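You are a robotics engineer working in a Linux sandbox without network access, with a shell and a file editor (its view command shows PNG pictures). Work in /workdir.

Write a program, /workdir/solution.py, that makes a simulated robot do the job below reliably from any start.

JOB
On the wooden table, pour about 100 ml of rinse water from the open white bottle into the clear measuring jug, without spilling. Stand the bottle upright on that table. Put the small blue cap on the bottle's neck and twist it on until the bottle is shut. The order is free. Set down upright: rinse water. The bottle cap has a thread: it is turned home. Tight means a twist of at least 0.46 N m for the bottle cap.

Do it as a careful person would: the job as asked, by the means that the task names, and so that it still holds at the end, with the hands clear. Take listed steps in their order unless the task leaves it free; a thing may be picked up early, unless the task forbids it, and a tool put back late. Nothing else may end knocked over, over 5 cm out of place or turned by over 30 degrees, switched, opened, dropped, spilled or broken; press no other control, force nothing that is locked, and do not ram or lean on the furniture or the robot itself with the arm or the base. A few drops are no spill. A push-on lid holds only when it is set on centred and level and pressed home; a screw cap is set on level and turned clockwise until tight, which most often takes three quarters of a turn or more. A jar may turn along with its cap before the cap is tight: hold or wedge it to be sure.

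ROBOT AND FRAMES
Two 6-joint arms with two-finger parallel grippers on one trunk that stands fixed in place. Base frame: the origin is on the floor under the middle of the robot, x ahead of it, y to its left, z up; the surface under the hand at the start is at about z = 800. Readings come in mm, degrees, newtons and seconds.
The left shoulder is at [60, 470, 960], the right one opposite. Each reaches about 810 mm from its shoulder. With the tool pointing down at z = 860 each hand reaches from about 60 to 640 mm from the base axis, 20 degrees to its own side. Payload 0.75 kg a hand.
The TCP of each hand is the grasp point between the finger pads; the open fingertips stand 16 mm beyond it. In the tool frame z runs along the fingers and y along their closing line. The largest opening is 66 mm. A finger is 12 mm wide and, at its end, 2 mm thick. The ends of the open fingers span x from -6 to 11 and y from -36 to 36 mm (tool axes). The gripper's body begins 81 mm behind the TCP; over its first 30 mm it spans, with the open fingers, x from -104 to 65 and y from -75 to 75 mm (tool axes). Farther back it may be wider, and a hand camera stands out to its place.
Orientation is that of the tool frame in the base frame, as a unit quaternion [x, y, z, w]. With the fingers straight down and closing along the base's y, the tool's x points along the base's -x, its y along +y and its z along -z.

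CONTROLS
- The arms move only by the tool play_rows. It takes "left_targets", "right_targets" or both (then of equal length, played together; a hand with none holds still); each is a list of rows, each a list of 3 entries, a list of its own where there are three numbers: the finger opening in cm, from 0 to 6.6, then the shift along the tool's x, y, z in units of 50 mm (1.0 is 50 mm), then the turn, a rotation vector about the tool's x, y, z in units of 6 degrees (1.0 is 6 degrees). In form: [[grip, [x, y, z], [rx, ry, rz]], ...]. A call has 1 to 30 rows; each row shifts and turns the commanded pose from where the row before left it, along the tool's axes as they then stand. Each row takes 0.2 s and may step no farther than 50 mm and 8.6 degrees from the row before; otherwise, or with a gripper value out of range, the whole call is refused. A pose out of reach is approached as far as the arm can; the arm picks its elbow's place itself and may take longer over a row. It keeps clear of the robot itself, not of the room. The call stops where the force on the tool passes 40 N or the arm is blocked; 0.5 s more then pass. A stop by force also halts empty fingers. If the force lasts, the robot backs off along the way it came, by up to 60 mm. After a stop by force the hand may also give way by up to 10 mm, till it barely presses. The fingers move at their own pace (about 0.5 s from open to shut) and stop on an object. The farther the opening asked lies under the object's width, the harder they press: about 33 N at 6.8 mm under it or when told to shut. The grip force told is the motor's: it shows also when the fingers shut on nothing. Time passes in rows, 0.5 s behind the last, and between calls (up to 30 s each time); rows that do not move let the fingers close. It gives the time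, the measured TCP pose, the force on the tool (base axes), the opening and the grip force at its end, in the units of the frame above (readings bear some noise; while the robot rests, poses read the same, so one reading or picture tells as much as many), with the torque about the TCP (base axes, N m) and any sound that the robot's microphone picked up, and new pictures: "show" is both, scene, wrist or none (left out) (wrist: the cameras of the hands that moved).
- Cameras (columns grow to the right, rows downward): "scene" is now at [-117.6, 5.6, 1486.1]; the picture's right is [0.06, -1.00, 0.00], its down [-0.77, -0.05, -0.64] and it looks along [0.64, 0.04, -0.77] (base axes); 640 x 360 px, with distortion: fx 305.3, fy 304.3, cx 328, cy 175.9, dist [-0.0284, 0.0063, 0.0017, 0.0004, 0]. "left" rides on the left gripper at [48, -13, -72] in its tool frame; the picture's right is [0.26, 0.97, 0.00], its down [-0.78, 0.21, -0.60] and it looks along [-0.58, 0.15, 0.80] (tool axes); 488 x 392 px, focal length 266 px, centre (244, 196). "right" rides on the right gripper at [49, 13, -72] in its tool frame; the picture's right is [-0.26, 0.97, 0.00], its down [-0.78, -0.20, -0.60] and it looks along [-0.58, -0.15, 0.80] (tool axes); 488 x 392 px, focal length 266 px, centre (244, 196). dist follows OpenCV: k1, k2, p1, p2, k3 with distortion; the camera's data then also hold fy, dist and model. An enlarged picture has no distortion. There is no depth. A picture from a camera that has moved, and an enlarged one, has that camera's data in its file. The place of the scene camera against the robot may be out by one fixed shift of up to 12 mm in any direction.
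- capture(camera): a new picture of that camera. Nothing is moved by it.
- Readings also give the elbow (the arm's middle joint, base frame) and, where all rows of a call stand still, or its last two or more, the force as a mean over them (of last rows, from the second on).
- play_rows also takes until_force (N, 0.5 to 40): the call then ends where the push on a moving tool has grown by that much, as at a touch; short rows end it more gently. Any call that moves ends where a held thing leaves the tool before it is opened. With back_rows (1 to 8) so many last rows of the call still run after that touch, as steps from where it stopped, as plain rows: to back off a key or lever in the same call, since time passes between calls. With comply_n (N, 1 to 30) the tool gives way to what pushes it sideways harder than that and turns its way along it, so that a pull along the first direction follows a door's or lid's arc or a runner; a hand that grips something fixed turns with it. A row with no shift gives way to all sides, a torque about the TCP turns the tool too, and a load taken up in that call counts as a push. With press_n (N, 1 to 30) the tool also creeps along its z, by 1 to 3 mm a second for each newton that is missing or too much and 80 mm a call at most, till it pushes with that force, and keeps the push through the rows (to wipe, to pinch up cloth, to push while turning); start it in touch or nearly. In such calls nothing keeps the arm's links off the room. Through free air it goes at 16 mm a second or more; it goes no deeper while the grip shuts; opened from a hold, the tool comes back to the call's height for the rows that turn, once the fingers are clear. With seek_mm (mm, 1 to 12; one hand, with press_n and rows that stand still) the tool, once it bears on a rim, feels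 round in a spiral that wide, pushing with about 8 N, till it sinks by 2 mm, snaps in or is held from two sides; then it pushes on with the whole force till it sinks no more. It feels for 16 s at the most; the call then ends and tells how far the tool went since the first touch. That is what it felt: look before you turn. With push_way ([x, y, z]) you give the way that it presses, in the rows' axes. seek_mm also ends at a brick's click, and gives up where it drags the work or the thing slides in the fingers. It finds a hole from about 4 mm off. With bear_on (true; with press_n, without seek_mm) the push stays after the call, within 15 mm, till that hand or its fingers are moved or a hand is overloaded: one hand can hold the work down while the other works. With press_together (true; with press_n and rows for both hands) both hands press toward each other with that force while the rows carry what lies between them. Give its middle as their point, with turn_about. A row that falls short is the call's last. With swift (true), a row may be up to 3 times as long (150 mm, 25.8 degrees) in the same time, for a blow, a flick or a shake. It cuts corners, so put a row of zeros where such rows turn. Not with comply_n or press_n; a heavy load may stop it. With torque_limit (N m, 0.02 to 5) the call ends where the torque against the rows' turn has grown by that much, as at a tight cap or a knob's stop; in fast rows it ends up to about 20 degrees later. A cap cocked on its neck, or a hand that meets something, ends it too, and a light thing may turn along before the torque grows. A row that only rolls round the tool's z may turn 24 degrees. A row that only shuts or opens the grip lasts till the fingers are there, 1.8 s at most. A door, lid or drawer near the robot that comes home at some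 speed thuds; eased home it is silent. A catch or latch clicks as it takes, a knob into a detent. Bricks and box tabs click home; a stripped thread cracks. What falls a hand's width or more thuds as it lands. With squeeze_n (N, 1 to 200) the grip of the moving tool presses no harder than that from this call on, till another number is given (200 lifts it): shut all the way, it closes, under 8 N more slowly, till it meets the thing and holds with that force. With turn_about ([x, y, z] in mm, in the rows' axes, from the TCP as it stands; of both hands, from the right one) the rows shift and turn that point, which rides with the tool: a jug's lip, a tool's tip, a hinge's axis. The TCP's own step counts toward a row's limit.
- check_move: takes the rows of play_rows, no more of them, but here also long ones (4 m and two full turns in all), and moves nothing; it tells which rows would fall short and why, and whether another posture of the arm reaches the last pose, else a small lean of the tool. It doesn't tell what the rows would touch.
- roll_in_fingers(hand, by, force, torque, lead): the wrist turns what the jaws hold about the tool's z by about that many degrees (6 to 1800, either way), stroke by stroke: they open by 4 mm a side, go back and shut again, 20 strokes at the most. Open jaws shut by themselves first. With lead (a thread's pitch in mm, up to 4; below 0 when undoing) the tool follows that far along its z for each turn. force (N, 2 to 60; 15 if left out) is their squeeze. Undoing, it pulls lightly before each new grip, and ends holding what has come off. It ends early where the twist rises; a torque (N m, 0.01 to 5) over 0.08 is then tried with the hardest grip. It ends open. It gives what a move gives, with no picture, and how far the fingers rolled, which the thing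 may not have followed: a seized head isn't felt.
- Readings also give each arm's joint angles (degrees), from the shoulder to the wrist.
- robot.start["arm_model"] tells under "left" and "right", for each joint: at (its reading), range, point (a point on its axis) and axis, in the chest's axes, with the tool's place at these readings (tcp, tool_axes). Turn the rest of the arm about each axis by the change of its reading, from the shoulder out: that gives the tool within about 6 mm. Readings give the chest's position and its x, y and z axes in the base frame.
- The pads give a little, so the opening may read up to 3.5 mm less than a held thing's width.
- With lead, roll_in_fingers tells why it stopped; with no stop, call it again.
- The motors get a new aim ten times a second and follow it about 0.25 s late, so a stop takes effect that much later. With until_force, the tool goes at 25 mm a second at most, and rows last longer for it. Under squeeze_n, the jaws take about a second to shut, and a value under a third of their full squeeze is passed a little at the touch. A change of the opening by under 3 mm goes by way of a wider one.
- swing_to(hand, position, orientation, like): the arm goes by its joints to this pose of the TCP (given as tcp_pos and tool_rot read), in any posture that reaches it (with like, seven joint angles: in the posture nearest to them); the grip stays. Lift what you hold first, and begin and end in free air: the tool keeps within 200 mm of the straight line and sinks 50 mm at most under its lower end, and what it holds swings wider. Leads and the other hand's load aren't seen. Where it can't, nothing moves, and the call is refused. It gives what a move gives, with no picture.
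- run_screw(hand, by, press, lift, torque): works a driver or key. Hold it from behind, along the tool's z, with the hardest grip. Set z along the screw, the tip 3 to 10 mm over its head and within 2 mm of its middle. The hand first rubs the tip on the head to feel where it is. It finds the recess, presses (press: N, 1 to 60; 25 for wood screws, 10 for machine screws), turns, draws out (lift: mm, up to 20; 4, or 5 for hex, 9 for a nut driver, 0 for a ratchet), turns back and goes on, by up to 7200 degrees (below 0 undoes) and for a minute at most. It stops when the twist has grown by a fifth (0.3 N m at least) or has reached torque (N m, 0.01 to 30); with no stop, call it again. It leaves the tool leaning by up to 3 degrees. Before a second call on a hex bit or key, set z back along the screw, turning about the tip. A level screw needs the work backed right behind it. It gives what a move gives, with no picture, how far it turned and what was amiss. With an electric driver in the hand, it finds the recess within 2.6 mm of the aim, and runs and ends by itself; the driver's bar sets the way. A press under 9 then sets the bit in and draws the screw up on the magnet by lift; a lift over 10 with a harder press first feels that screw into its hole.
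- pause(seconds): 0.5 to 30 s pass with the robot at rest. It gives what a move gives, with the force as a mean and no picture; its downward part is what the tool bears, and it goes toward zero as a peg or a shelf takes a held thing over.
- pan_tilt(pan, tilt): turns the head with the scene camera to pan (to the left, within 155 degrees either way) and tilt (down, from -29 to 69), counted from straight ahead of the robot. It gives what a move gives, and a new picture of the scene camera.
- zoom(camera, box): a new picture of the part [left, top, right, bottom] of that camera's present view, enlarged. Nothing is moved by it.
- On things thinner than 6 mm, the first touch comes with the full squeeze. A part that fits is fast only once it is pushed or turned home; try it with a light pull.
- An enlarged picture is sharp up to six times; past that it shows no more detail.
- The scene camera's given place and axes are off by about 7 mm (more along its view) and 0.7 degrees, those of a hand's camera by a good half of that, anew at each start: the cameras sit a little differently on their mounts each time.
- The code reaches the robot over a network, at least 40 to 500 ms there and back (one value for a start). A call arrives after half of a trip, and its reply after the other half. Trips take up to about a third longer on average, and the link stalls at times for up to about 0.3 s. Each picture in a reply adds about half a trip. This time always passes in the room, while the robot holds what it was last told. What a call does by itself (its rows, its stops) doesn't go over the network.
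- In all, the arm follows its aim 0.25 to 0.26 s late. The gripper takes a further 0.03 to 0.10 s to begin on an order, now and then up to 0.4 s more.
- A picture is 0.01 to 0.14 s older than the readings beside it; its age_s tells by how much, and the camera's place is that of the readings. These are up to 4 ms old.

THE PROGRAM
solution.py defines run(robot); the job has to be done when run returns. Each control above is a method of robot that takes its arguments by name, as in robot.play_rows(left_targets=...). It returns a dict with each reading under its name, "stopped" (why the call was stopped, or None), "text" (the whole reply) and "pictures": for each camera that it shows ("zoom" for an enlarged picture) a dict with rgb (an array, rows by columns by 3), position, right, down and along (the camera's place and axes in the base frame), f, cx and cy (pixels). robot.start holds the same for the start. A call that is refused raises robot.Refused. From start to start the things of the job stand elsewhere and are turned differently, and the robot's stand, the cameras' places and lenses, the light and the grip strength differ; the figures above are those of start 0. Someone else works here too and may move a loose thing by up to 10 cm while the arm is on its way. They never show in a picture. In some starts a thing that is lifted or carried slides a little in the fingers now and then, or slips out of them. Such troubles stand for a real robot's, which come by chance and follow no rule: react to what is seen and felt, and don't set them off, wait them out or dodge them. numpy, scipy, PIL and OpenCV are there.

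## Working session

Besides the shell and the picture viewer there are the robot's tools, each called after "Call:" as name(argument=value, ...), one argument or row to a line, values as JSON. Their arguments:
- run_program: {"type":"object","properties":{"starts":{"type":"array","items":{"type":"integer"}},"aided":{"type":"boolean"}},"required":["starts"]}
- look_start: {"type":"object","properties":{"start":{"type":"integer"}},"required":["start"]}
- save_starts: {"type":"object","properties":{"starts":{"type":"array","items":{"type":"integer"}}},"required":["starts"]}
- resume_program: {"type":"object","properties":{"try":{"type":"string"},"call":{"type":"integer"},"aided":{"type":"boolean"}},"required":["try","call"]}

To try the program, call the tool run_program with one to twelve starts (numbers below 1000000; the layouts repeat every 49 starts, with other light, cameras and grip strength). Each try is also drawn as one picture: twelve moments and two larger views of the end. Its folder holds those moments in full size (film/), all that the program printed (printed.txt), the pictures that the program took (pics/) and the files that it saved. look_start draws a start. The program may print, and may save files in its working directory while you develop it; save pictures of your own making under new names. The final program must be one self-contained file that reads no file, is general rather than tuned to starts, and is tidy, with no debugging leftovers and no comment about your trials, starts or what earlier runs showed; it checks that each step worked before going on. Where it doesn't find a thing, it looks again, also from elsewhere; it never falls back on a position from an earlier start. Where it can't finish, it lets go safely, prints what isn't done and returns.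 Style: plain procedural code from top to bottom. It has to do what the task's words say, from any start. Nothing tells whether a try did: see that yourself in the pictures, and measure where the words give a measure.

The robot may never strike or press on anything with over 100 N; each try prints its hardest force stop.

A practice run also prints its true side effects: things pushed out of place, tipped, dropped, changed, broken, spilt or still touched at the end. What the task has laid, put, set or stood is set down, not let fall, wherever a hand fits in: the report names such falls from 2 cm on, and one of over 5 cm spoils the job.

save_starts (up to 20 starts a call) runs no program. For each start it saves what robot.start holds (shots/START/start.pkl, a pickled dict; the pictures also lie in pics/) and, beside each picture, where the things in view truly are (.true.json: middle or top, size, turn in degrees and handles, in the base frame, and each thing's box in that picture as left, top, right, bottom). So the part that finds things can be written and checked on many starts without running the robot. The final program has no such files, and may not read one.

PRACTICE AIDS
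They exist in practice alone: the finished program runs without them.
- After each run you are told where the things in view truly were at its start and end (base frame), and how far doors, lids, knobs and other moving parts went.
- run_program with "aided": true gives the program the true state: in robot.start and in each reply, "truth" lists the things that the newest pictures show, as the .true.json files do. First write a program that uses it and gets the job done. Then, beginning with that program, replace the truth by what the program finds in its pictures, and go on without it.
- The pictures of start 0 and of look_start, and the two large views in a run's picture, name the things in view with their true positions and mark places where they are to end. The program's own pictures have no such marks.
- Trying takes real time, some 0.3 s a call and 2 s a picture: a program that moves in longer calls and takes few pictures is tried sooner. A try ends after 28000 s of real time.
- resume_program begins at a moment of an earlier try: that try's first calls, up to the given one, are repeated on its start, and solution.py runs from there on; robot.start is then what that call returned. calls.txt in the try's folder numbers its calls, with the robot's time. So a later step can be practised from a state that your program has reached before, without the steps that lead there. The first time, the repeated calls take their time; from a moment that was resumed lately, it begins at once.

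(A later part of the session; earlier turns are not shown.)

```bash
cd /workdir/dev; cat p3_*.py p4_*.py
```

```text
# ---------------------------------------------------------------- the things in pictures

BOTTLE_HEIGHT, CAP_HEIGHT = 188.0, 16.0
# Shapes of the bottle have their origin in the middle of its mouth, that of the cap in its open side.
NECK = circles([(16, 0), (16, -14.4)])
RING = circles([(17.87 + np.cos(a), -16.7 + np.sin(a)) for a in np.radians([-90, -45, 0, 45, 90])], 72)
BAND = circles([(36, -76), (36, -91)], 72)
CAP = circles([(18.6, 0), (19, 0.4), (19, 14.5), (18.8, 15.25), (18.25, 15.8), (17.5, 16)], 72)
CAP_TOP = circles([(18.8, 15.1)], 72)
JUG_FOOT = circles([(40, 1)], 72)
JUG_FLOOR, ML_PER_MM = 4.5, 7.35
GOOD_FIT = 0.6
MAP_CELL = 2.0
MAP = np.stack(np.meshgrid(np.arange(150, 1270, MAP_CELL), np.arange(-480, 740, MAP_CELL), [TABLE],
                           indexing="ij"), -1)[:, :, 0]


def facing(view, points, origin, axes):
    """How squarely the wall of a round body faces the camera at points of it, from -1 to 1."""
    return np.sum(unit(points * [1, 1, 0]) * unit((view.position - origin) @ axes - points), 1)


def cap_edges(view, origin, axes):
    return [(*outline(view, CAP, origin, axes), view.blue, 0.12)]


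def held_cap_edges(view, origin, axes):
    """The outline, and the near edge of the top, which tells how the cap leans."""
    points, normals = outline(view, CAP_TOP, origin, axes, 60)
    near = points[:, :2] @ unit(((view.position - origin) @ axes)[:2]) > 10
    return cap_edges(view, origin, axes) + [(points[near], normals[near], view.blue, 0.03)]


def ring_edges(view, origin, axes, hidden_by=()):
    """Edges of the blue ring on the neck, without those behind the neck or behind other convex bodies."""
    points, normals = outline(view, RING, origin, axes)
    pixels = project(view, origin + points @ axes.T)
    seen = ~np.any([covered(view, pixels, body) for body in (origin + NECK @ axes.T, *hidden_by)], 0)
    return [(points[seen], normals[seen], view.blue, 0.12)]


def held_ring_edges(view, origin, axes):
    """The arc of the ring that shows between the fingers."""
    points, normals = outline(view, RING, origin, axes)
    near = facing(view, points, origin, axes) > 0.4
    return [(points[near], normals[near], view.blue, 0.08)]


def bottle_edges(view, origin, axes):
    """The ring, and the upper and lower edges of the label's blue band."""
    edges = ring_edges(view, origin, axes)
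    for circle, outward in ((BAND[:72], -1), (BAND[72:], 1)):
        points, normals = outline(view, circle, origin, axes)
        near = facing(view, points, origin, axes) > 0.15
        edges.append((points[near], normals[near] * outward, view.blue, 0.12))
    return edges


def water_edges(image, view, origin, axes):
    """The near edge of the water's foot and the far edge of its surface; the axes stretch a unit depth."""
    points, normals = outline(view, circles([(47.9, 0), (47.9 + 0.077 * axes[2, 2], 1)], 72), origin, axes, 120)
    near_or_far = np.abs(unit(points[:, :2]) @ unit((view.position - origin)[:2])) > 0.35
    return [(points[near_or_far], normals[near_or_far], image, 0.04)]


def fit_water(view, place):
    """Match the outline of the bluish water in the jug. Returns the share that shows, the jug's place and the ml."""
    size = int(7 * view.focal[0] / np.linalg.norm(view.position - place)) | 1
    blue = cv2.morphologyEx(view.blue, cv2.MORPH_CLOSE, np.ones((size, size)))
    # Glare on the surface and the faint foot of the jug itself have edges too, which would mislead the coarse search.
    plain = np.clip(blue - float(np.percentile(blue, 20)), 0.06, 0.125)
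    pose = [*place[:2], TABLE + JUG_FLOOR, 10]
    for image, reaches in ((plain, (10, 5)), (blue, (4, 2.5))):
        pose, share = fit_outline([view], partial(water_edges, image), pose, [30, 30, 0.05, 20], reaches,
                                  lambda depth: np.diag([1, 1, *depth]))
    return share, np.r_[pose[:2], TABLE], (pose[3] - 0.9) * ML_PER_MM


def fit_jug_foot(view, place):
    """Match the thin dark ring in the jug's foot. Returns the share of it that shows, and the jug's place."""
    shade = np.log(view.soft[..., 1] + 5)
    dark = np.clip(cv2.GaussianBlur(shade, (0, 0), 2) - shade, 0, 0.03)
    for steps in (np.arange(-14, 14.1, 0.5), np.arange(-0.5, 0.51, 0.1)):
        places = place + np.stack(np.meshgrid(steps, steps, [0]), -1).reshape(-1, 3)
        pixels = project(view, places[:, None] + JUG_FOOT)
        values = sample(dark, pixels) * in_picture(view, pixels)
        place = places[values.sum(1).argmax()]
    inside, on, outside = sample(dark, project(view, place + JUG_FOOT * np.array([0.93, 1, 1.07])[:, None, None]))
    return np.mean(on - np.maximum(inside, outside) > 0.006), place


def fit_thing(view, thing, place, wet):
    """How well a thing that stands near a place agrees with a view, from 0 to 1, and where it stands."""
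    if thing == "jug":
        share, found, _ = fit_water(view, place) if wet else (0, place, 0)
        return (share, found) if share >= GOOD_FIT else fit_jug_foot(view, place)
    edges_of, height = {"bottle": (bottle_edges, BOTTLE_HEIGHT), "cap": (cap_edges, 0)}[thing]
    pose, share = fit_outline([view], edges_of, [*place[:2], TABLE + height, 0, 0], [30, 30, 0.05, 0.05, 0.05],
                              (10, 5, 2, 1))
    return share, np.r_[pose[:2], TABLE]


def overhead(view, image):
    """An image of a view laid out on the table, and where it has that in sight."""
    pixels = project(view, MAP)
    return sample(image, pixels), in_picture(view, pixels, 2)


def jug_guesses(view):
    """Middles of the discs on the table that are a little bluer than the wood round them."""
    blue, seen = overhead(view, view.blue)
    score = np.zeros(blue.shape)
    for way in circles([(1 / MAP_CELL, 0)], 24)[:, :2]:
        (inner, _), (outer, in_sight) = ([np.roll(layer, -np.round(way * radius).astype(int), (0, 1))
                                          for layer in (blue, seen)] for radius in (43, 55))
        score += np.clip(inner - outer, -0.03, 0.03) * in_sight * seen / 24
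    peaks = (score > 0.012) & (score == cv2.dilate(score, np.ones((25, 25))))
    return MAP[peaks][np.argsort(-score[peaks])]


def blue_guesses(view, thing):
    """Places at which the strongly blue blobs of a view would put the cap or the bottle."""
    _, _, stats, middles = cv2.connectedComponentsWithStats((view.blue > 0.2).astype(np.uint8))
    height, back, size = {"cap": (10, 0, 34), "bottle": (104, 26, 27)}[thing]
    places = on_plane(view, middles[1:] + 0.5, TABLE + height)
    away = places - view.position
    sizes = np.sqrt(stats[1:, cv2.CC_STAT_AREA]) * (away @ view.axes[:, 2]) / view.focal[0]
    places = places + unit(away * [1, 1, 0]) * back - Z * height
    return [places[k] for k in np.argsort(np.abs(sizes - size)) if 0.4 < sizes[k] / size < 1.7]


# ---------------------------------------------------------------- room to move

# Balls (x, y, z, radius) that wrap the gripper, in the tool frame; a finger's y counts from its pad.
FINGER_BALLS = np.array([[2, 1, 9, 8], [2, 5, -12, 11], [0, 11, -38, 17], [0, 17, -64, 24]], float)
HAND_BALLS = np.array([[0, -49, -102, 31], [0, 0, -102, 31], [0, 49, -102, 31], [42, 0, -88, 28],
                       [-45, 0, -105, 30], [-76, 0, -110, 35], [0, 0, -150, 42], [0, 0, -200, 45]], float)
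CARRIED_BOTTLE = circles([(36, -188), (36, -150), (36, -110), (36, -64), (16, -24), (16, 0)], 10)
# Upright cylinders (radius, height) that wrap each thing, the jug whichever way its handle points.
WRAPS = {"jug": [(99, 134), (82, 145)], "bottle": [(37, 140), (20, 196)], "cap": [(20, 25)]}
# What a hand has to stay clear of on its way: all that stands on the table, the trunk and the mast of the head.
ROOF = [(800, 0, 620, TABLE + BOTTLE_HEIGHT + 12), (60, 0, 300, 980), (-170, 0, 180, 1600)]
PARKED = np.array([0.0, -12, 80, 0, 100, 0])
WIDE_OPEN = 66.0


def other(hand):
    return HANDS[hand == "left"]


def distance(a, b):
    return np.linalg.norm(a[:2] - b[:2])


def arm_balls(hand, q, width=WIDE_OPEN):
    tcp, axes, elbow, wrist = chain(hand, q)
    finger = FINGER_BALLS + [0, width / 2, 0, 0]
    tool = np.vstack([finger, finger * [1, -1, 1, 1], HAND_BALLS])
    links = [np.r_[wrist + (elbow - wrist) * t, 42] for t in (0.2, 0.4, 0.6, 0.8, 1)]
    upper_arm = turn(Z * SIDE[hand] * q[0]) @ turn(Y * q[1])[:, 2] * UPPER_ARM[2]
    links += [np.r_[SHOULDER[hand] + upper_arm * t, 40] for t in (0.25, 0.5, 0.75, 1)]
    return np.vstack([np.c_[tcp + tool[:, :3] @ axes.T, tool[:, 3]], links])


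def other_balls(job, hand):
    return arm_balls(other(hand), joints(job, other(hand)))


def carried_balls(hand, q, mouth):
    """Points on a bottle that is held from the side, its mouth at a given place in the tool frame."""
    tcp, axes = forward(hand, q)
    return np.c_[tcp + (mouth + CARRIED_BOTTLE @ from_side(0)) @ axes.T, np.ones(len(CARRIED_BOTTLE))]


def posts_but(places, left_out):
    """Upright cylinders (x, y, radius, top) round all things but one."""
    return [(*place[:2], radius, TABLE + height)
            for thing, place in places.items() if thing != left_out for radius, height in WRAPS[thing]]


def gap_to_posts(balls, posts):
    gap = np.inf
    for x, y, radius, top in posts:
        beside, above = np.hypot(balls[:, 0] - x, balls[:, 1] - y) - radius, balls[:, 2] - top
        outside = np.hypot(np.maximum(beside, 0), np.maximum(above, 0)) + np.minimum(np.maximum(beside, above), 0)
        gap = min(gap, (outside - balls[:, 3]).min())
    return gap


def gap_between(balls, others):
    return (np.linalg.norm(balls[:, None, :3] - others[None, :, :3], axis=2) - balls[:, 3:] - others[:, 3]).min()


def gap_to_sides(balls):
    """There may be walls close beside the robot, so the arms stay within its width."""
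    return (600 - np.abs(balls[:, 1]) - balls[:, 3]).min()


def coarse_path(hand, poses):
    return line_path(hand, posture(hand, *poses[0]), poses[1:], 70, 18)


def ease(job, hand, poses, posts, mouth=None, beside=None):
    """How easy a move through poses is: 0 at a tight gap, a joint limit, full stretch or a straight wrist, 1 at best.

    `mouth` is that of a held bottle; `beside` wraps the other arm, which counts as parked if it is left out.
    """
    path = coarse_path(hand, poses)
    if path is None or path[0] is None:
        return -1.0
    path = np.array(path)
    read = path - job.arms[hand].offsets
    scores = [1.0, (min((read - JOINT_RANGE[:, 0]).min(), (JOINT_RANGE[:, 1] - read).min()) - 5) / 20,
              (path[:, 4].min() - 14) / 25, (path[:, 2].min() - 30) / 25]
    if min(scores) > 0:
        balls = np.vstack([arm_balls(hand, q, WIDE_OPEN if mouth is None else 32) for q in path])
        beside = arm_balls(other(hand), PARKED) if beside is None else beside
        scores += [(gap_to_posts(balls, posts) - 8) / 12, (gap_between(balls, beside) - 15) / 30,
                   gap_to_sides(balls) / 20]
        if mouth is not None:
            scores.append((gap_to_posts(np.vstack([carried_balls(hand, q, mouth) for q in path]), posts) - 4) / 12)
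    return min(scores)


def on_table(job, place, margin):
    return cv2.pointPolygonTest(job.table[:, :2].astype(np.float32), (float(place[0]), float(place[1])), True) > margin


def glide(job, hand, poses, mm=25.0, degrees=6.0, **options):
    """Move in straight lines through tool poses, by so many mm and degrees a row. Returns whether it was stopped."""
    path = line_path(hand, joints(job, hand), poses, mm, degrees)
    if path is None:
        raise GiveUp(f"the {hand} arm could not reach where it had to go")
    return follow(job, hand, path, **options) is not None


def travel(job, hand, goal):
    """Swing by the joints to a posture, staying above everything that stands on the table."""
    start, lifted = joints(job, hand), np.array([0, -18.0, 0, 0, 0, 0])
    routes = [[], [(start + goal) / 2 + lifted], [start + lifted, goal + lifted], [PARKED],
              [start + lifted, PARKED, goal + lifted]]
    paths = []
    for route in routes:
        path = [start]
        for q in route + [goal]:
            path += joint_path(hand, path[-1], q)[1:]
        balls = np.vstack([arm_balls(hand, q) for q in path[2:-2] + [goal]])
        room = min(gap_to_posts(balls, ROOF), gap_between(balls, other_balls(job, hand)) - 20, gap_to_sides(balls) + 10)
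        paths.append((min(room, 10) - len(route), path))
        if room > 10:
            break
    log('  travel', hand, goal.round(), [round(p[0]) for p in paths])
    follow(job, hand, max(paths, key=lambda pair: pair[0])[1])


def park(job, hands=HANDS):
    for hand in hands:
        if np.abs(joints(job, hand) - PARKED).max() > 10:
            travel(job, hand, PARKED)
```

```bash
cd /workdir/dev; cat p5_*.py p6_*.py
```

```text
# ---------------------------------------------------------------- mapping the table and calibrating on its grain

# All joints but the last, which is turned so that the camera faces the table.
SURVEY_POSTURES = [[17, 18, 45, 0, 100], [16, 28, 42, 65, 78], [15, -19, 116, 89, 42], [40, -15, 105, 0, 85],
                   [65, -11, 108, -85, 36], [66, 28, 38, -76, 84], [62, 16, 46, 4, 96]]
SCENE_SPREAD = [0.5, 0.5, 0.5, 7, 7, 7]
ARM_SPREAD = [3.0] * 6 + [0.3] * 3 + [4.0] * 3


def wood_in(image, likely):
    """Where an overhead image has the colour that most of its `likely` part has."""
    green = image[..., 1]
    hue = np.diff(np.log(image + 3), axis=2)
    likely = likely & (green > 0.6 * np.percentile(green[likely], 90))
    return np.all(np.abs(hue - np.median(hue[likely], 0)) < [0.12, 0.2], 2) & (green > 0.45 * np.median(green[likely]))


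def grain_of(image, wood):
    shade, weight = np.log(image[..., 1] + 5), wood.astype(np.float32)
    fine, broad = (cv2.GaussianBlur(shade * weight, (0, 0), size) / (cv2.GaussianBlur(weight, (0, 0), size) + 1e-4)
                   for size in (1, 7))
    return np.clip((fine - broad) * weight, -0.12, 0.12)


def table_tiles(job):
    """Enlarged pictures of the scene camera that cover the table."""
    lens = lens_of(job, "scene")
    pixels = np.clip(project(lens, job.table), 0, lens.size)
    low, extent = pixels.min(0), np.ptp(pixels, axis=0)
    size = lens.size / 3
    counts = np.ceil(extent / size / 0.94).astype(int)
    for step in np.ndindex(*counts):
        corner = np.clip(low + (extent - size) * step / np.maximum(counts - 1, 1), 0, lens.size - size)
        yield look_box(job, "scene", np.r_[corner, corner + size])


def map_table(job):
    """Find the table's outline with the scene camera. Returns the grain of its wood, and where that is seen."""
    job.now = job.robot.pan_tilt(pan=3, tilt=47)
    picture = job.now["pictures"]["scene"]
    job.scene_pose = np.array(picture["position"], float), picture_axes(picture)
    view = make_view(picture, *job.scene_pose)
    image, seen = overhead(view, view.soft)
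    ahead = np.all(np.abs(MAP[..., :2] - [650, 100]) < 250, 2)
    wood = cv2.morphologyEx((wood_in(image, ahead) & seen).astype(np.uint8), cv2.MORPH_OPEN, np.ones((11, 11)))
    contours = cv2.findContours(wood, cv2.RETR_EXTERNAL, cv2.CHAIN_APPROX_SIMPLE)[0]
    if not contours:
        raise GiveUp("the table was not found")
    hull = cv2.convexHull(max(contours, key=cv2.contourArea))
    job.table = MAP[hull[:, 0, 1], hull[:, 0, 0]]
    for view in table_tiles(job):
        tile, seen = overhead(view, view.soft)
        image[seen] = tile[seen]
    wood = wood_in(image, ahead) & (cv2.fillConvexPoly(np.zeros_like(wood), hull, 1) > 0)
    return grain_of(image, wood), wood


def peak_shift(before, peak, after):
    return (before - after) / (2 * min(before + after - 2 * peak, -1e-9))


def match_grain(table_grain, grain, wood, search):
    """Pairs of map points at which patches of a view's grain appear and at which they belong."""
    half, pairs = 22, []
    for i in range(half, wood.shape[0] - half, 18):
        for j in range(half, wood.shape[1] - half, 18):
            if wood[i - half:i + half, j - half:j + half].mean() > 0.93:
                top, left = max(0, i - half - search), max(0, j - half - search)
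                fit = cv2.matchTemplate(table_grain[top:i + half + search, left:j + half + search],
                                        grain[i - half:i + half, j - half:j + half], cv2.TM_CCOEFF_NORMED)
                a, b = np.unravel_index(fit.argmax(), fit.shape)
                if fit[a, b] > 0.45 and 0 < a < fit.shape[0] - 1 and 0 < b < fit.shape[1] - 1:
                    shift = [peak_shift(*fit[a - 1:a + 2, b]), peak_shift(*fit[a, b - 1:b + 2]), 0]
                    pairs.append((MAP[i, j], MAP[top + a + half, left + b + half] + MAP_CELL * np.array(shift)))
    return np.array(pairs).reshape(-1, 2, 3)


def register(view, table_grain, table_wood):
    """Points of the table's map and the pixels at which a hand camera's view shows them, or None."""
    def moved(x):
        return placed(view, view.position + x[3:], view.axes @ turn(x[:3]))

    for search, tolerance in ((60, 6), (20, 3), (6, 1.5), (4, 1)):
        image, seen = overhead(view, view.soft)
        seen &= np.sum((MAP - view.position) ** 2, 2) < 9 * view.focal[0] * (view.position[2] - TABLE)
        if np.sum(seen & table_wood) < 5000:
            return None
        wood = seen & wood_in(image, seen & table_wood)
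        pairs = match_grain(table_grain, grain_of(image, wood), wood, search)
        if len(pairs) < 8:
            return None
        pixels, points = project(view, pairs[:, 0]), pairs[:, 1]
        agree = cv2.findHomography(points[:, :2], pixels, cv2.RANSAC, tolerance)[1][:, 0] > 0
        pixels, points = pixels[agree], points[agree]
        view = moved(least_squares(lambda x: np.r_[(project(moved(x), points) - pixels).ravel(), x[:3] / 20, x[3:] / 100],
                                   np.zeros(6), x_scale=[1, 1, 1, 8, 8, 8]).x)
    if len(points) < 25:
        return None
    some = np.linspace(0, len(points) - 1, 25).astype(int)
    return points[some], pixels[some]


def on_true_table(job, points):
    """Where points of the map, which was drawn before the scene camera was calibrated, truly are."""
    position, axes = camera_pose(job, "scene")
    return along_rays(position, (points - job.scene_pose[0]) @ job.scene_pose[1] @ axes.T, TABLE)


def fit_calibration(job, mounts, sightings, start, rounds):
    """Fit the joints' offsets and the cameras' mounts to what was seen. Returns the fit and its miss in pixels."""
    spread = np.r_[SCENE_SPREAD, ARM_SPREAD, ARM_SPREAD]

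    def misses(x):
        values = x * spread
        job.scene_error = values[:6]
        for hand, part in zip(HANDS, values[6:].reshape(2, 12)):
            arm = job.arms[hand]
            arm.offsets, arm.eye_axes, arm.eye = part[:6], turn(part[6:9]) @ mounts[hand][1], mounts[hand][0] + part[9:]
        found = [x]
        for hand, q, tcp, points, pixels in sightings:
            arm = job.arms[hand]
            tcp, axes = true_pose(hand, q, tcp, arm.offsets)
            lens = placed(job.lenses[hand], tcp + axes @ arm.eye, axes @ arm.eye_axes)
            found.append((project(lens, on_true_table(job, points)) - pixels).ravel())
        return np.concatenate(found)

    x = least_squares(misses, start, loss="soft_l1", f_scale=2, max_nfev=rounds).x
    return x, np.median(np.abs(misses(x)[len(x):]))


def near_table(job):
    """The middle of the table's near half."""
    return np.r_[job.table[:, 0].min() + 380, (job.table[:, 1].min() + job.table[:, 1].max()) / 2, TABLE]


def survey_posture(job, hand, first_joints, target):
    """The given joint angles, with the hand turned so that it stays high and its camera faces a point."""
    def merit(q):
        tcp, axes = forward(hand, q)
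        aimed = unit(target - tcp - axes @ job.arms[hand].eye) @ axes @ job.arms[hand].eye_axes[:, 2]
        return aimed + min(gap_to_posts(arm_balls(hand, q), ROOF) - 65, 0) / 50

    return max((np.r_[first_joints, roll] for roll in np.arange(-155.0, 156, 10)), key=merit)


def calibrate(job):
    """Find the errors of the joints' readings and of the cameras' places from views of the table's grain."""
    table_grain, table_wood = map_table(job)
    mounts = {hand: (job.arms[hand].eye, job.arms[hand].eye_axes) for hand in HANDS}
    sightings, fit = [], np.zeros(30)
    for hand in HANDS:
        for count, first_joints in enumerate(SURVEY_POSTURES, 1):
            travel(job, hand, survey_posture(job, hand, first_joints, near_table(job)))
            play(job, hand, [], rest=2)
            match = register(look(job, hand), table_grain, table_wood)
            if match is not None:
                sightings.append((hand, read_joints(job.now, hand), read_pose(job.now, hand)[0], *match))
                if count in (1, 3):
                    fit, miss = fit_calibration(job, mounts, sightings, fit, 4)
        travel(job, hand, PARKED)
        if sum(sighting[0] == hand for sighting in sightings) < 3:
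            raise GiveUp(f"the {hand} arm could not be calibrated")
    fit, miss = fit_calibration(job, mounts, sightings, fit, 15)
    log('calibrated', round(miss, 2), job.scene_error.round(2), *[job.arms[hand].offsets.round(2) for hand in HANDS])
    if miss > 1.5:
        raise GiveUp("the arms could not be calibrated")
    job.table = on_true_table(job, job.table)


# ---------------------------------------------------------------- finding the things

# The height and the radius of the ball that a close look at each thing takes in.
CLOSE_LOOKS = {"bottle": (135, 75), "jug": (5, 65), "cap": (8, 40)}
MOVED = 17.0


def confirm(job, camera, thing, place):
    """Take a close look for a thing at a place, and note where exactly it stands if it is there.

    Less of it has to show if that is just where it last stood.
    """
    height, radius = CLOSE_LOOKS[thing]
    lens = lens_of(job, camera)
    if not in_picture(lens, project(lens, place + Z * height), 15):
        return False
    view = look_at(job, camera, place + Z * height, radius)
    share, found = fit_thing(view, thing, place, bool(job.shots))
    keep('confirm', thing, camera, view, place, found, share)
    log('  confirm', thing, camera, round(share, 2), found.round(1))
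    if share >= GOOD_FIT:
        job.places[thing] = found
    return share >= GOOD_FIT or share > 0.4 and thing in job.places and distance(found, job.places[thing]) < 2.5


def search(job, camera, thing, view):
    guesses = jug_guesses(view) if thing == "jug" else blue_guesses(view, thing)
    guesses = [place for place in guesses if on_table(job, place, 5)][:6]
    fits = sorted((fit_thing(view, thing, place, bool(job.shots)) for place in guesses), key=lambda fit: -fit[0])
    return any(confirm(job, camera, thing, place) for share, place in fits if share > 0.4)


def lookouts(job, hand, target):
    """High postures, clear of the other arm, in which a hand's camera sees a point over its fingers."""
    postures = []
    for reach, slope in ((450, 50), (550, 38), (600, 52), (700, 29), (750, 42)):
        for yaw in heading(target - SHOULDER[hand]) + np.array([0, 40, -40, 20, -20, 60, -60]):
            axes = from_side(yaw, slope - 14)
            tcp = target - from_side(yaw, slope)[:, 2] * reach - axes @ job.arms[hand].eye
            if ease(job, hand, [(tcp, axes)], ROOF, beside=other_balls(job, hand)) > 0.3:
                postures.append(posture(hand, tcp, axes))
    return postures


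def locate(job, thing):
    """Without moving, look for a thing where it last stood and then all over the table. Returns whether it shows."""
    last = job.places.get(thing)
    return (last is not None and any(confirm(job, camera, thing, last) for camera in ("scene", *HANDS))
            or any(search(job, "scene", thing, view) for view in table_tiles(job)))


def look_around(job, target, sees):
    """Turn the hands' cameras to a point from one side after another until sees(camera) holds, which is returned."""
    for hand in HANDS:
        for q in lookouts(job, hand, target)[:5]:
            travel(job, hand, q)
            if sees(hand):
                park(job, [hand])
                return True
        park(job, [hand])
    return False


def find(job, *things):
    """Get the empty hands out of the way, and find where things stand."""
    park(job)
    for thing in things:
        if not (locate(job, thing) or look_around(job, job.places.get(thing, near_table(job)),
                                                  lambda hand: search(job, hand, thing, look(job, hand)))):
            raise GiveUp(f"the {thing} was not found standing on the table")


def has_moved(job, thing):
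    """Whether a thing shows at another place than where it last stood."""
    before = job.places[thing]
    return locate(job, thing) and distance(job.places[thing], before) > MOVED


def sight(job, hand, thing, guess, depth_spread):
    """The bottle's mouth or the cap's open side, as a hand's camera shows it near a guess; None if it is not there."""
    edges_of, middle = {"bottle": (ring_edges, -12), "cap": (cap_edges, 8)}[thing]
    view = look_at(job, hand, guess + Z * middle, 42)
    pose, share = fit_outline([view], edges_of, [*guess, 0, 0], [20, 20, depth_spread, 0.1, 0.1], (9, 4, 1.5, 0.7))
    log('  sight', thing, hand, round(share, 2), pose[:3].round(1), (pose[:3] - guess).round(1))
    keep('sight', thing, hand, view, guess, pose, share)
    return pose[:3] if share > 0.5 and np.linalg.norm(pose[:3] - guess) < 15 else None


def clear_view(lens, jug, balls):
    """How well a camera sees the water in the jug past balls: 0 where they begin to hide it, 1 at best."""
    ray, rays = jug - lens.position, balls[:, :3] - lens.position
    reach, reaches = np.linalg.norm(ray), np.linalg.norm(rays, axis=1)
    apart = np.arccos(np.clip(unit(rays) @ unit(ray), -1, 1)) - np.arcsin(np.minimum(balls[:, 3] / reaches, 1))
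    pixels_per_mm = 6 * lens.focal[0] / reach * distance(jug, lens.position) / reach
    return min((apart.min() * reach - 45) / 40, pixels_per_mm / 1.3, 2 * in_picture(lens, project(lens, jug), 45) - 1)


def watchers(job, free):
    """The cameras that could watch the jug, each with the posture of the free arm and the parts of it in the way."""
    parked, arm = arm_balls(free, PARKED), job.arms[free]
    options = [SimpleNamespace(camera="scene", q=PARKED, balls=parked, in_way=parked, lens=lens_of(job, "scene"))]
    for q in lookouts(job, free, job.places["jug"]):
        balls, (tcp, axes) = arm_balls(free, q), forward(free, q)
        options.append(SimpleNamespace(camera=free, q=q, balls=balls, in_way=balls[:2 * len(FINGER_BALLS)],
                                       lens=placed(job.lenses[free], tcp + axes @ arm.eye, axes @ arm.eye_axes)))
    return options
```

```bash
cd /workdir/dev; cat p7_*.py p8_*.py
```

```text
# ---------------------------------------------------------------- planning grips, carries and the pour

# Heights of the TCP over the table, for a hand that comes from the side and for one that points down.
NECK_GRIP, SHOULDER_GRIP, OVER_MOUTH, HIGH = 171.0, 145.0, 216.0, 325.0
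CAP_GRIP, OVER_NECK = 19.5, 250.0
CARRY_LIFT = 22.0
# The axes of a bottle that is held from the side, and where its mouth is in a fresh grip, in the tool frame.
HELD_AXES = from_side(0).T
HELD_MOUTH = X * (BOTTLE_HEIGHT - NECK_GRIP)
# The mouth's distance from the jug's axis, its height and the bottle's tilt, on the way to the pour.
POUR_WAY = UPRIGHT, HALFWAY, WAITING, STEEPEST = ((160, BOTTLE_HEIGHT + CARRY_LIFT, 0), (115, 246, 45), (22, 242, 72),
                                                  (20, 238, 88))
CAN_LIFT = 0.45
# A place that both hands reach with ease.
MIDWAY = np.array([420.0, 40, TABLE])


def side_approach(place, yaw, height=NECK_GRIP):
    """Tool poses that come down on a standing bottle: high over it, just over it and round it."""
    axes = from_side(yaw)
    return [(place + Z * HIGH - toward(yaw) * 40, axes), (place + Z * OVER_MOUTH, axes), (place + Z * height, axes)]


def top_approach(hand, place, yaw, lean):
    """Tool poses that come down on the cap, the tool leaning away from the arm's shoulder."""
    outward = toward(heading(place - SHOULDER[hand]))
    axes = turn(np.cross(outward, Z) * lean) @ from_above(yaw)
    return [(place + Z * OVER_NECK - outward * 80, axes), (place + Z * 65, axes),
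            (place + Z * (CAP_GRIP + lean / 15), axes)]


def carry_pose(place, yaw, lift, mouth=HELD_MOUTH):
    """The tool pose that holds the bottle upright, so far above a place."""
    axes = from_side(yaw)
    return place + Z * (BOTTLE_HEIGHT + lift) - axes @ mouth, axes


def pour_poses(jug, plan, steps, mouth=HELD_MOUTH):
    """Tool poses that tilt the bottle toward the jug. The fingers stay level, or it would pivot between them."""
    way, poses = toward(plan.yaw + 90 * plan.sense), []
    for back, height, tilt in steps:
        axes = turn(np.cross(Z, way) * tilt) @ from_side(plan.yaw)
        poses.append((jug + Z * height - way * back - axes @ mouth, axes))
    return poses


def strength(hand, tcp, axes):
    """How easily the shoulder bears the bottle in a pose, from 0 to 1."""
    wrist, middle = tcp - axes[:, 2] * WRIST_TO_TCP, tcp - axes[:, 0] * 103
    return min((1240 - distance(wrist, SHOULDER[hand]) - distance(middle, SHOULDER[hand])) / 130, 1.0)


def by_ease(options):
    return sorted((option for option in options if option.ease > 0), key=lambda option: -option.ease)


def easiest(options):
    return next(iter(by_ease(options)), SimpleNamespace(ease=0.0))


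def yaws_for(hand, place):
    return heading(place - SHOULDER[hand]) + np.arange(-90, 91, 10)


def side_grips(job, hand, place, height=NECK_GRIP):
    """The side grips that a hand can take of the bottle at a place, the easiest first."""
    posts = posts_but(job.places, "bottle")
    return by_ease(SimpleNamespace(ease=ease(job, hand, side_approach(place, yaw, height), posts), place=place, yaw=yaw)
                   for yaw in yaws_for(hand, place))


def is_free(job, thing, place):
    """Whether a thing can be set down at a place."""
    return on_table(job, place, 65) and all(distance(place, taken) > WRAPS[thing][0][0] + WRAPS[name][0][0] + 20
                                            for name, taken in job.places.items() if name != thing)


def free_places(job, thing, near):
    grid = (np.array([x, y, TABLE]) for x in range(260, 640, 40) for y in range(-200, 400, 40))
    return sorted((place for place in grid if is_free(job, thing, place)), key=lambda place: distance(place, near))


def best_watcher(job, hand, poses, options):
    """(clearness, camera, posture of the free arm) for watching the jug while a hand waits between two shots."""
    swept = np.vstack([arm_balls(hand, q, 32) for q in coarse_path(hand, poses)])
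    waiting = posture(hand, *poses[2])
    hiding = np.vstack([arm_balls(hand, waiting, 32), carried_balls(hand, waiting, HELD_MOUTH)])
    return max(((min(clear_view(option.lens, job.places["jug"], np.vstack([hiding, option.in_way])),
                     (gap_between(option.balls, swept) - 30) / 20), option.camera, option.q)
                for option in options if option.camera == "scene" or gap_between(option.balls, swept) > 30),
               key=lambda choice: choice[0])


def pours(job, hand):
    """The ways in which a hand can pour, each with the place at which the bottle is still upright."""
    jug, posts, plans = job.places["jug"], posts_but(job.places, "bottle"), []
    cameras = watchers(job, other(hand))
    for yaw in yaws_for(hand, jug):
        for sense in (1, -1):
            plan = SimpleNamespace(place=jug - toward(yaw + 90 * sense) * UPRIGHT[0], yaw=yaw, sense=sense)
            poses = pour_poses(jug, plan, POUR_WAY)
            score = min(ease(job, hand, side_approach(plan.place, yaw), posts), ease(job, hand, poses, posts, HELD_MOUTH))
            if score > 0 and is_free(job, "bottle", plan.place):
                clearness, plan.watcher, plan.watching = best_watcher(job, hand, poses, cameras)
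                weakest = min(strength(hand, *pose) for pose in poses)
                plan.ease = min(score / 0.3, 0.7 + 0.3 * score, weakest / 0.7) * np.clip(0.6 + clearness / 2, 0.3, 1)
                log('    way', hand, round(yaw), sense, round(score, 2), 'clear', round(clearness, 2), plan.watcher, 'weakest', round(weakest, 2))
                plans.append(plan)
    return by_ease(plans)


def best_carry(job, hand, grips, ends):
    """The easiest carry from one of some grips to one of some ends, even if the bottle should trail on the table."""
    best, posts = easiest([]), posts_but(job.places, "bottle")
    carries = []
    for grip in grips:
        lifted = strength(hand, *carry_pose(grip.place, grip.yaw, 0)) > CAN_LIFT
        carries += [SimpleNamespace(ease=min(grip.ease, 1 if lifted else 0.5) ** 0.5 * end.ease
                                    * (1 - abs(grip.yaw - end.yaw) / 600), hand=hand, grip=grip, end=end) for end in ends]
    for plan in by_ease(carries)[:150]:
        if plan.ease <= best.ease:
            break
        poses = [carry_pose(stop.place, stop.yaw, 0) for stop in (plan.grip, plan.end)]
        plan.ease *= min(ease(job, hand, poses, posts, HELD_MOUTH) / 0.5, 1)
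        best = easiest([best, plan])
    return best


def plan_move(job, grips, merit):
    """The easiest carry, from the hands' given grips, to a free place that has merit for what comes next."""
    best, most = easiest([]), 0.0
    for place in free_places(job, "bottle", job.places["bottle"]):
        ends = {hand: side_grips(job, hand, place) for hand in grips if grips[hand]}
        for hand in ends:
            for end in ends[hand]:
                end.ease = min(end.ease, strength(hand, *carry_pose(place, end.yaw, 0)) / CAN_LIFT - 0.5)
        if easiest(end for hand in ends for end in ends[hand]).ease > best.ease:
            value = merit(place)
            for hand in ends:
                for end in ends[hand]:
                    end.ease = min(end.ease, value)
                best = easiest([best, best_carry(job, hand, grips[hand], by_ease(ends[hand]))])
        if best.ease > 0.65:
            break
    return best


def cap_grips(job, hand, places, lean=0, beside=None):
    """The grips that a hand can take of the cap from above, the easiest first."""
    cap, posts = places["cap"], posts_but(places, "cap")
    yaws = heading(cap - SHOULDER[hand]) + (np.array([0, 45, -45, 90, -90, 135, -135]) if lean == 0 else np.zeros(1))
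    return by_ease(SimpleNamespace(ease=ease(job, hand, top_approach(hand, cap, yaw, lean), posts, beside=beside),
                                   hand=hand, yaw=yaw, lean=lean) for yaw in yaws)


def plan_capping(job, place):
    """The easiest pair of grips, one of the bottle at a place and one of the cap, for shutting the bottle."""
    plans = []
    for capper in HANDS:
        holder, reach = other(capper), min((535 - distance(place, SHOULDER[capper])) / 65, 1)
        for hold in side_grips(job, holder, place, SHOULDER_GRIP)[:2] if reach > 0 else []:
            holding = arm_balls(holder, posture(holder, *side_approach(place, hold.yaw, SHOULDER_GRIP)[-1]))
            grip = easiest(cap_grips(job, capper, {**job.places, "bottle": place}, beside=holding))
            plans.append(SimpleNamespace(ease=min(reach, 1.5 * hold.ease, 4 * grip.ease), hold=hold, grip=grip))
    return easiest(plans)


# ---------------------------------------------------------------- handling the bottle

def rise_clear(job, hand):
    """Open the hand, and lift it above everything on the table."""
    job.arms[hand].mouth = job.arms[hand].cap = None
    set_grip(job, hand, WIDE_OPEN)
    tcp, axes = tool_pose(job, hand)
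    if axes[2, 2] < -0.8:
        clear = tcp + Z * 40
        high = np.r_[tcp[:2], max(TABLE + OVER_NECK, clear[2])] - toward(heading(tcp - SHOULDER[hand])) * 80
    else:
        clear = np.r_[tcp[:2], max(TABLE + OVER_MOUTH, tcp[2])]
        high = np.r_[tcp[:2], TABLE + HIGH] - toward(heading(axes[:, 2])) * 40
    glide(job, hand, [(clear, axes)], mm=12, free=False)
    glide(job, hand, [(high, axes)])


def reach_round_bottle(job, hand, yaw, height):
    """Come down on the bottle, watching it, until the fingers are round it at a height. False if things have moved."""
    arm, axes = job.arms[hand], from_side(yaw)
    travel(job, hand, posture(hand, *side_approach(job.places["bottle"], yaw)[0]))
    if has_moved(job, "jug") or has_moved(job, "cap"):
        return False
    mouth = sight(job, hand, "bottle", np.r_[job.places["bottle"][:2], arm.table + BOTTLE_HEIGHT], 0.5)
    if mouth is None:
        return False
    for level, within in ((OVER_MOUTH, 3.0), (NECK_GRIP, 1.5)):
        goal = mouth + Z * (level - BOTTLE_HEIGHT)
        glide(job, hand, [(goal, axes)], mm=15)
        settle(job, hand, goal, axes, within)
        mouth = sight(job, hand, "bottle", mouth, 2.0)
        if mouth is None:
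            rise_clear(job, hand)
            return False
    job.places["bottle"], arm.table = np.r_[mouth[:2], TABLE], mouth[2] - BOTTLE_HEIGHT
    for level in (NECK_GRIP + height) / 2, height:
        settle(job, hand, mouth + Z * (level - BOTTLE_HEIGHT), axes, 1.2, tries=5)
    return True


def slide_in_fingers(job, hand):
    """Note where the bottle now sits in the hand. Returns how far it has slid down."""
    arm = job.arms[hand]
    tcp, axes = tool_pose(job, hand)
    guess = arm.mouth * X
    view = look_at(job, hand, tcp + axes @ (guess - X * 18), 42)
    view = placed(view, HELD_AXES.T @ (arm.eye - guess), HELD_AXES.T @ arm.eye_axes)
    pose, share = fit_outline([view], held_ring_edges, np.zeros(5), [0.5, 1.5, 10, 0.5, 0.5], (12, 4, 1.5, 0.7))
    keep('held', hand, view, pose, share)
    if share > 0.4:
        arm.mouth = guess + HELD_AXES @ pose[:3]
    else:
        wait(job, 0.5)
        if opening(job, hand) < 29:
            # The fingers are on the very rim.
            arm.mouth = -3 * X
    log('  in hand', hand, round(share, 2), pose.round(1), 'slide', round(HELD_MOUTH[0] - arm.mouth[0], 1), 'opening', opening(job, hand), job.now['clock'])
    return HELD_MOUTH[0] - arm.mouth[0]


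def held_at(job, hand, yaw, lift):
    """The tool pose that holds the bottle upright, so far above its place on the table."""
    arm = job.arms[hand]
    return carry_pose(np.r_[job.places["bottle"][:2], arm.table], yaw, lift, arm.mouth)


def set_down(job, hand):
    """Lower the bottle, upright, until the table bears it, and let go."""
    yaw = heading(tool_pose(job, hand)[1][:, 2])
    if tool_pose(job, hand)[0][2] > held_at(job, hand, yaw, 12)[0][2]:
        glide(job, hand, [held_at(job, hand, yaw, 9)], mm=8)
        settle(job, hand, *held_at(job, hand, yaw, 8), 3.0, tries=3)
    for depth in (6, 11, 16, 21):
        glide(job, hand, [held_at(job, hand, yaw, -depth)], mm=4, free=False)
        above = tool_pose(job, hand)[0][2] - held_at(job, hand, yaw, 0)[0][2]
        log('  down', depth, round(above, 1))
        if above + depth > 8 and above < 4:
            break
    rise_clear(job, hand)


def carry_on(job, plan):
    """Carry the held bottle low over the table, in stages. False if it has slid and was set down again.

    Where the arm is too far stretched to lift the bottle, it trails lightly on the table.
    """
    hand, start = plan.hand, job.places["bottle"]
    stages = int(distance(start, plan.end.place) / 100) + 1
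    for stage in range(stages + 1):
        job.places["bottle"] = start + (plan.end.place - start) * stage / stages
        tcp, axes = held_at(job, hand, plan.grip.yaw + (plan.end.yaw - plan.grip.yaw) * stage / stages, CARRY_LIFT)
        lifted = strength(hand, tcp, axes) > CAN_LIFT
        for attempt in range(3):
            glide(job, hand, [(tcp, axes)], mm=15 if stage and not attempt else 8, degrees=5, free=lifted)
            log('  carried', stage, lifted, (tool_pose(job, hand)[0] - tcp).round(1))
            if slide_in_fingers(job, hand) > 8:
                job.places["bottle"] = np.r_[tool_pose(job, hand)[0][:2], TABLE]
                set_down(job, hand)
                return False
            if not lifted or tool_pose(job, hand)[0][2] > tcp[2] - 6:
                break
    return True


def carry(job, plan):
    """Pick the bottle up by its neck and carry it as planned. False if it is not held at the end."""
    hand = plan.hand
    if not reach_round_bottle(job, hand, plan.grip.yaw, NECK_GRIP):
        return False
    set_grip(job, hand, 0)
    log('gripped', hand, opening(job, hand), job.now[hand + '_grasp_force'], job.now['clock'])
    if 28.5 < opening(job, hand) < 32.5:
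        job.arms[hand].mouth = HELD_MOUTH
        if abs(slide_in_fingers(job, hand)) <= 3 and not has_moved(job, "jug"):
            return carry_on(job, plan)
    rise_clear(job, hand)
    return False


def improve_place(job, merit):
    """Move the bottle if its place has little merit, from 0 to 1, and there is a better one. Returns whether it tried."""
    start = job.places["bottle"]
    present = merit(start)
    if present > 0.3:
        return False
    grips = {hand: side_grips(job, hand, start) for hand in HANDS}
    plan = plan_move(job, grips, merit)
    if max(plan.ease, present) <= 0:
        plan = plan_move(job, grips, lambda place: (distance(start, MIDWAY) - distance(place, MIDWAY) - 30) / 150)
    log('move', present, plan)
    if max(plan.ease, present) <= 0:
        raise GiveUp("no hand can bring the bottle to where it is needed")
    if plan.ease > present and carry(job, plan):
        set_down(job, plan.hand)
    return plan.ease > present


# ---------------------------------------------------------------- pouring

WANTED_ML = 100.0
# The bottle sags differently in each grip, so a new grip starts at a tilt at which no grip gives too much.
FIRST_TILT, SAFE_TILT = 81.5, 82.6
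SHOT_SECONDS, MOST_SHOTS = 3.0, 16
# The bottle gives so much for each further degree of tilt, and so much more whenever it is tilted again.
ML_PER_DEGREE, ML_PER_SHOT = 14.5, 7.0


def measure_shot(job, camera):
    """Note what the jug holds after the last shot, once the water is still. False if the camera does not show it."""
    readings = []
    for count in range(6):
        wait(job, 1.5)
        jug = job.places["jug"]
        view = look_at(job, camera, jug + Z * 10, 65)
        share, place, ml = fit_water(view, jug)
        log('  level', camera, place.round(1), round(ml, 1), round(share, 2), job.now['clock'])
        keep('level', camera, view, jug, place, share, ml)
        if share > 0.5:
            readings.append(max(ml, 0))
        elif fit_jug_foot(view, jug)[0] > 0.7:
            readings.append(0)
        if len(readings) > 1 and abs(readings[-1] - readings[-2]) < 3 or count == 2 and not readings:
            break
    if readings:
        job.shots[-1].ml = np.mean(readings[-2:])
    log('SHOT', job.shots)
    return bool(readings)


def enough_poured(job):
    return bool(job.shots) and (job.shots[-1].ml or 0) > 0.94 * WANTED_ML


def next_tilt(shots):
    """The tilt for the next shot, from what the last ones left in the jug."""
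    if not shots:
        return FIRST_TILT
    last = shots[-1]
    if last.cut_short:
        return last.tilt
    was_dry = len(shots) > 1 and last.ml < shots[-2].ml + 3
    more = (WANTED_ML - last.ml - ML_PER_SHOT) / ML_PER_DEGREE
    return min(last.tilt + np.clip(more, 0.5 if was_dry else 0.1, 3.8), STEEPEST[2])


def tilt_of(job, hand):
    return np.degrees(np.arccos(tool_pose(job, hand)[1][2, 0]))


def pour_shot(job, hand, sense, tilt):
    """Roll the bottle to a tilt for a moment, or only until the fingers feel it slide."""
    width = opening(job, hand)
    roll(job, hand, sense * (tilt_of(job, hand) - tilt), 2.0)
    end = job.now["clock"] + SHOT_SECONDS
    while job.now["clock"] < end and opening(job, hand) > width - 0.6:
        log('    at', round(tilt_of(job, hand), 2), opening(job, hand), job.now['clock'])
        if tilt_of(job, hand) < tilt - 0.15:
            roll(job, hand, sense * (tilt_of(job, hand) - tilt))
        else:
            wait(job, 0.5)
    log('  tilted', round(tilt, 2), round(tilt_of(job, hand), 2), (tool_pose(job, hand)[0] - job.places['jug']).round(1), width, opening(job, hand), job.now['clock'])
    job.shots.append(SimpleNamespace(tilt=tilt_of(job, hand), cut_short=job.now["clock"] < end, ml=None))
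    roll(job, hand, sense * (tilt_of(job, hand) - WAITING[2]), 4.0)


def swing_bottle(job, hand, poses):
    """Move the held bottle through poses. The strain of a stretched arm may read as a push: it then goes on slowly."""
    for pose in poses:
        if all(glide(job, hand, [pose], mm=mm, degrees=4) for mm in (11, 6, 3, 3, 3, 3)):
            raise GiveUp(f"the {hand} arm was blocked")
        log('  swung', (tool_pose(job, hand)[0] - pose[0]).round(1), job.now[hand + '_contact_force'])


def draw_back(job, hand, plan, halfway):
    """Bring the tilted bottle back from the jug to its place, upright.

    The shoulder of a stretched arm cannot lift it. There the wrist alone swivels it closer first.
    """
    tcp, axes = tool_pose(job, hand)
    wrist, upright = tcp - axes[:, 2] * WRIST_TO_TCP, held_at(job, hand, plan.yaw, CARRY_LIFT)
    turns = [turn(Z * -plan.sense * 33 * t) @ axes @ turn(Z * plan.sense * 27 * t) for t in eased(9)]
    swivel = [(wrist + turned[:, 2] * WRIST_TO_TCP, turned) for turned in turns]
    log('  draw back', round(strength(hand, tcp, axes), 2), ease(job, hand, swivel[4:] + [upright], posts_but(job.places, "bottle"), job.arms[hand].mouth, other_balls(job, hand)))
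    if strength(hand, tcp, axes) < 0.9 and ease(job, hand, swivel[4:] + [upright], posts_but(job.places, "bottle"),
                                                job.arms[hand].mouth, other_balls(job, hand)) > 0:
        follow(job, hand, [joints(job, hand)] + [posture(hand, *pose) for pose in swivel])
    else:
        swing_bottle(job, hand, [halfway])
    swing_bottle(job, hand, [upright])


def pour_shots(job, hand, plan, attempt):
    """Pour shot by shot until the jug holds enough, or until the grip or the jug has shifted."""
    jug, arm = job.places["jug"], job.arms[hand]

    def ready(jug_must_show):
        return (slide_in_fingers(job, hand) < 4.0 + attempt / 4 and (locate(job, "jug") or not jug_must_show)
                and distance(job.places["jug"], jug) < MOVED)

    travel(job, other(hand), plan.watching)
    if not ready(False):
        return
    halfway, waiting = pour_poses(np.r_[jug[:2], arm.table], plan, [HALFWAY, WAITING], arm.mouth)
    swing_bottle(job, hand, [halfway, waiting])
    settle(job, hand, *waiting, 7.0, tries=3)
    steepest = SAFE_TILT
    while not enough_poured(job) and len(job.shots) < MOST_SHOTS and ready(attempt % 2 == 0):
        pour_shot(job, hand, plan.sense, min(next_tilt(job.shots), steepest))
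        steepest = STEEPEST[2]
        if not measure_shot(job, plan.watcher):
            break
    draw_back(job, hand, plan, halfway)


def pour_water(job):
    """Pour the water and stand the bottle down again, if possible where it can be capped."""
    for attempt in range(20):
        find(job, "bottle", "jug")
        if job.shots and job.shots[-1].ml is None and not (
                measure_shot(job, "scene") or look_around(job, job.places["jug"], lambda hand: measure_shot(job, hand))):
            raise GiveUp("the water in the jug could not be measured")
        if enough_poured(job):
            return
        ways = {hand: pours(job, hand) for hand in HANDS}
        best = easiest(ways["left"] + ways["right"])
        if best.ease <= 0 or len(job.shots) >= MOST_SHOTS:
            break

        def plan_from(place):
            return easiest(best_carry(job, hand, side_grips(job, hand, place), ways[hand]) for hand in HANDS if ways[hand])

        if not improve_place(job, lambda place: plan_from(place).ease / best.ease):
            plan = plan_from(job.places["bottle"])
            log('pour plan', plan, job.now['clock'])
            if carry(job, plan):
                pour_shots(job, plan.hand, plan.end, attempt)
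                park(job, [other(plan.hand)])
                if enough_poured(job):
                    return stand_for_capping(job, plan.hand, plan.end)
                stand_clear_of_jug(job, plan.hand, plan.end)
    raise GiveUp("the water could not be poured into the jug")


def stand_clear_of_jug(job, hand, held):
    """Set the held bottle down where it is, or farther from the jug if that has been moved close to it."""
    jug, start = job.places["jug"], SimpleNamespace(place=held.place, yaw=held.yaw)
    end = SimpleNamespace(place=held.place + unit(held.place - jug) * max(UPRIGHT[0] - distance(held.place, jug), 0),
                          yaw=held.yaw)
    if distance(start.place, end.place) < MOVED or not on_table(job, end.place, 45):
        slide_in_fingers(job, hand)
        set_down(job, hand)
    elif carry_on(job, SimpleNamespace(hand=hand, grip=start, end=end)):
        set_down(job, hand)


def stand_for_capping(job, hand, held):
    """Set the held bottle down, at a place that suits the capping if the hand can reach one."""
    grip = SimpleNamespace(ease=1.0, place=held.place, yaw=held.yaw)
    plan = plan_move(job, {hand: [grip]}, lambda place: plan_capping(job, place).ease)
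    log('stand', plan)
    if carry_on(job, plan if plan.ease > 0 else SimpleNamespace(hand=hand, grip=grip, end=grip)):
        set_down(job, hand)
```

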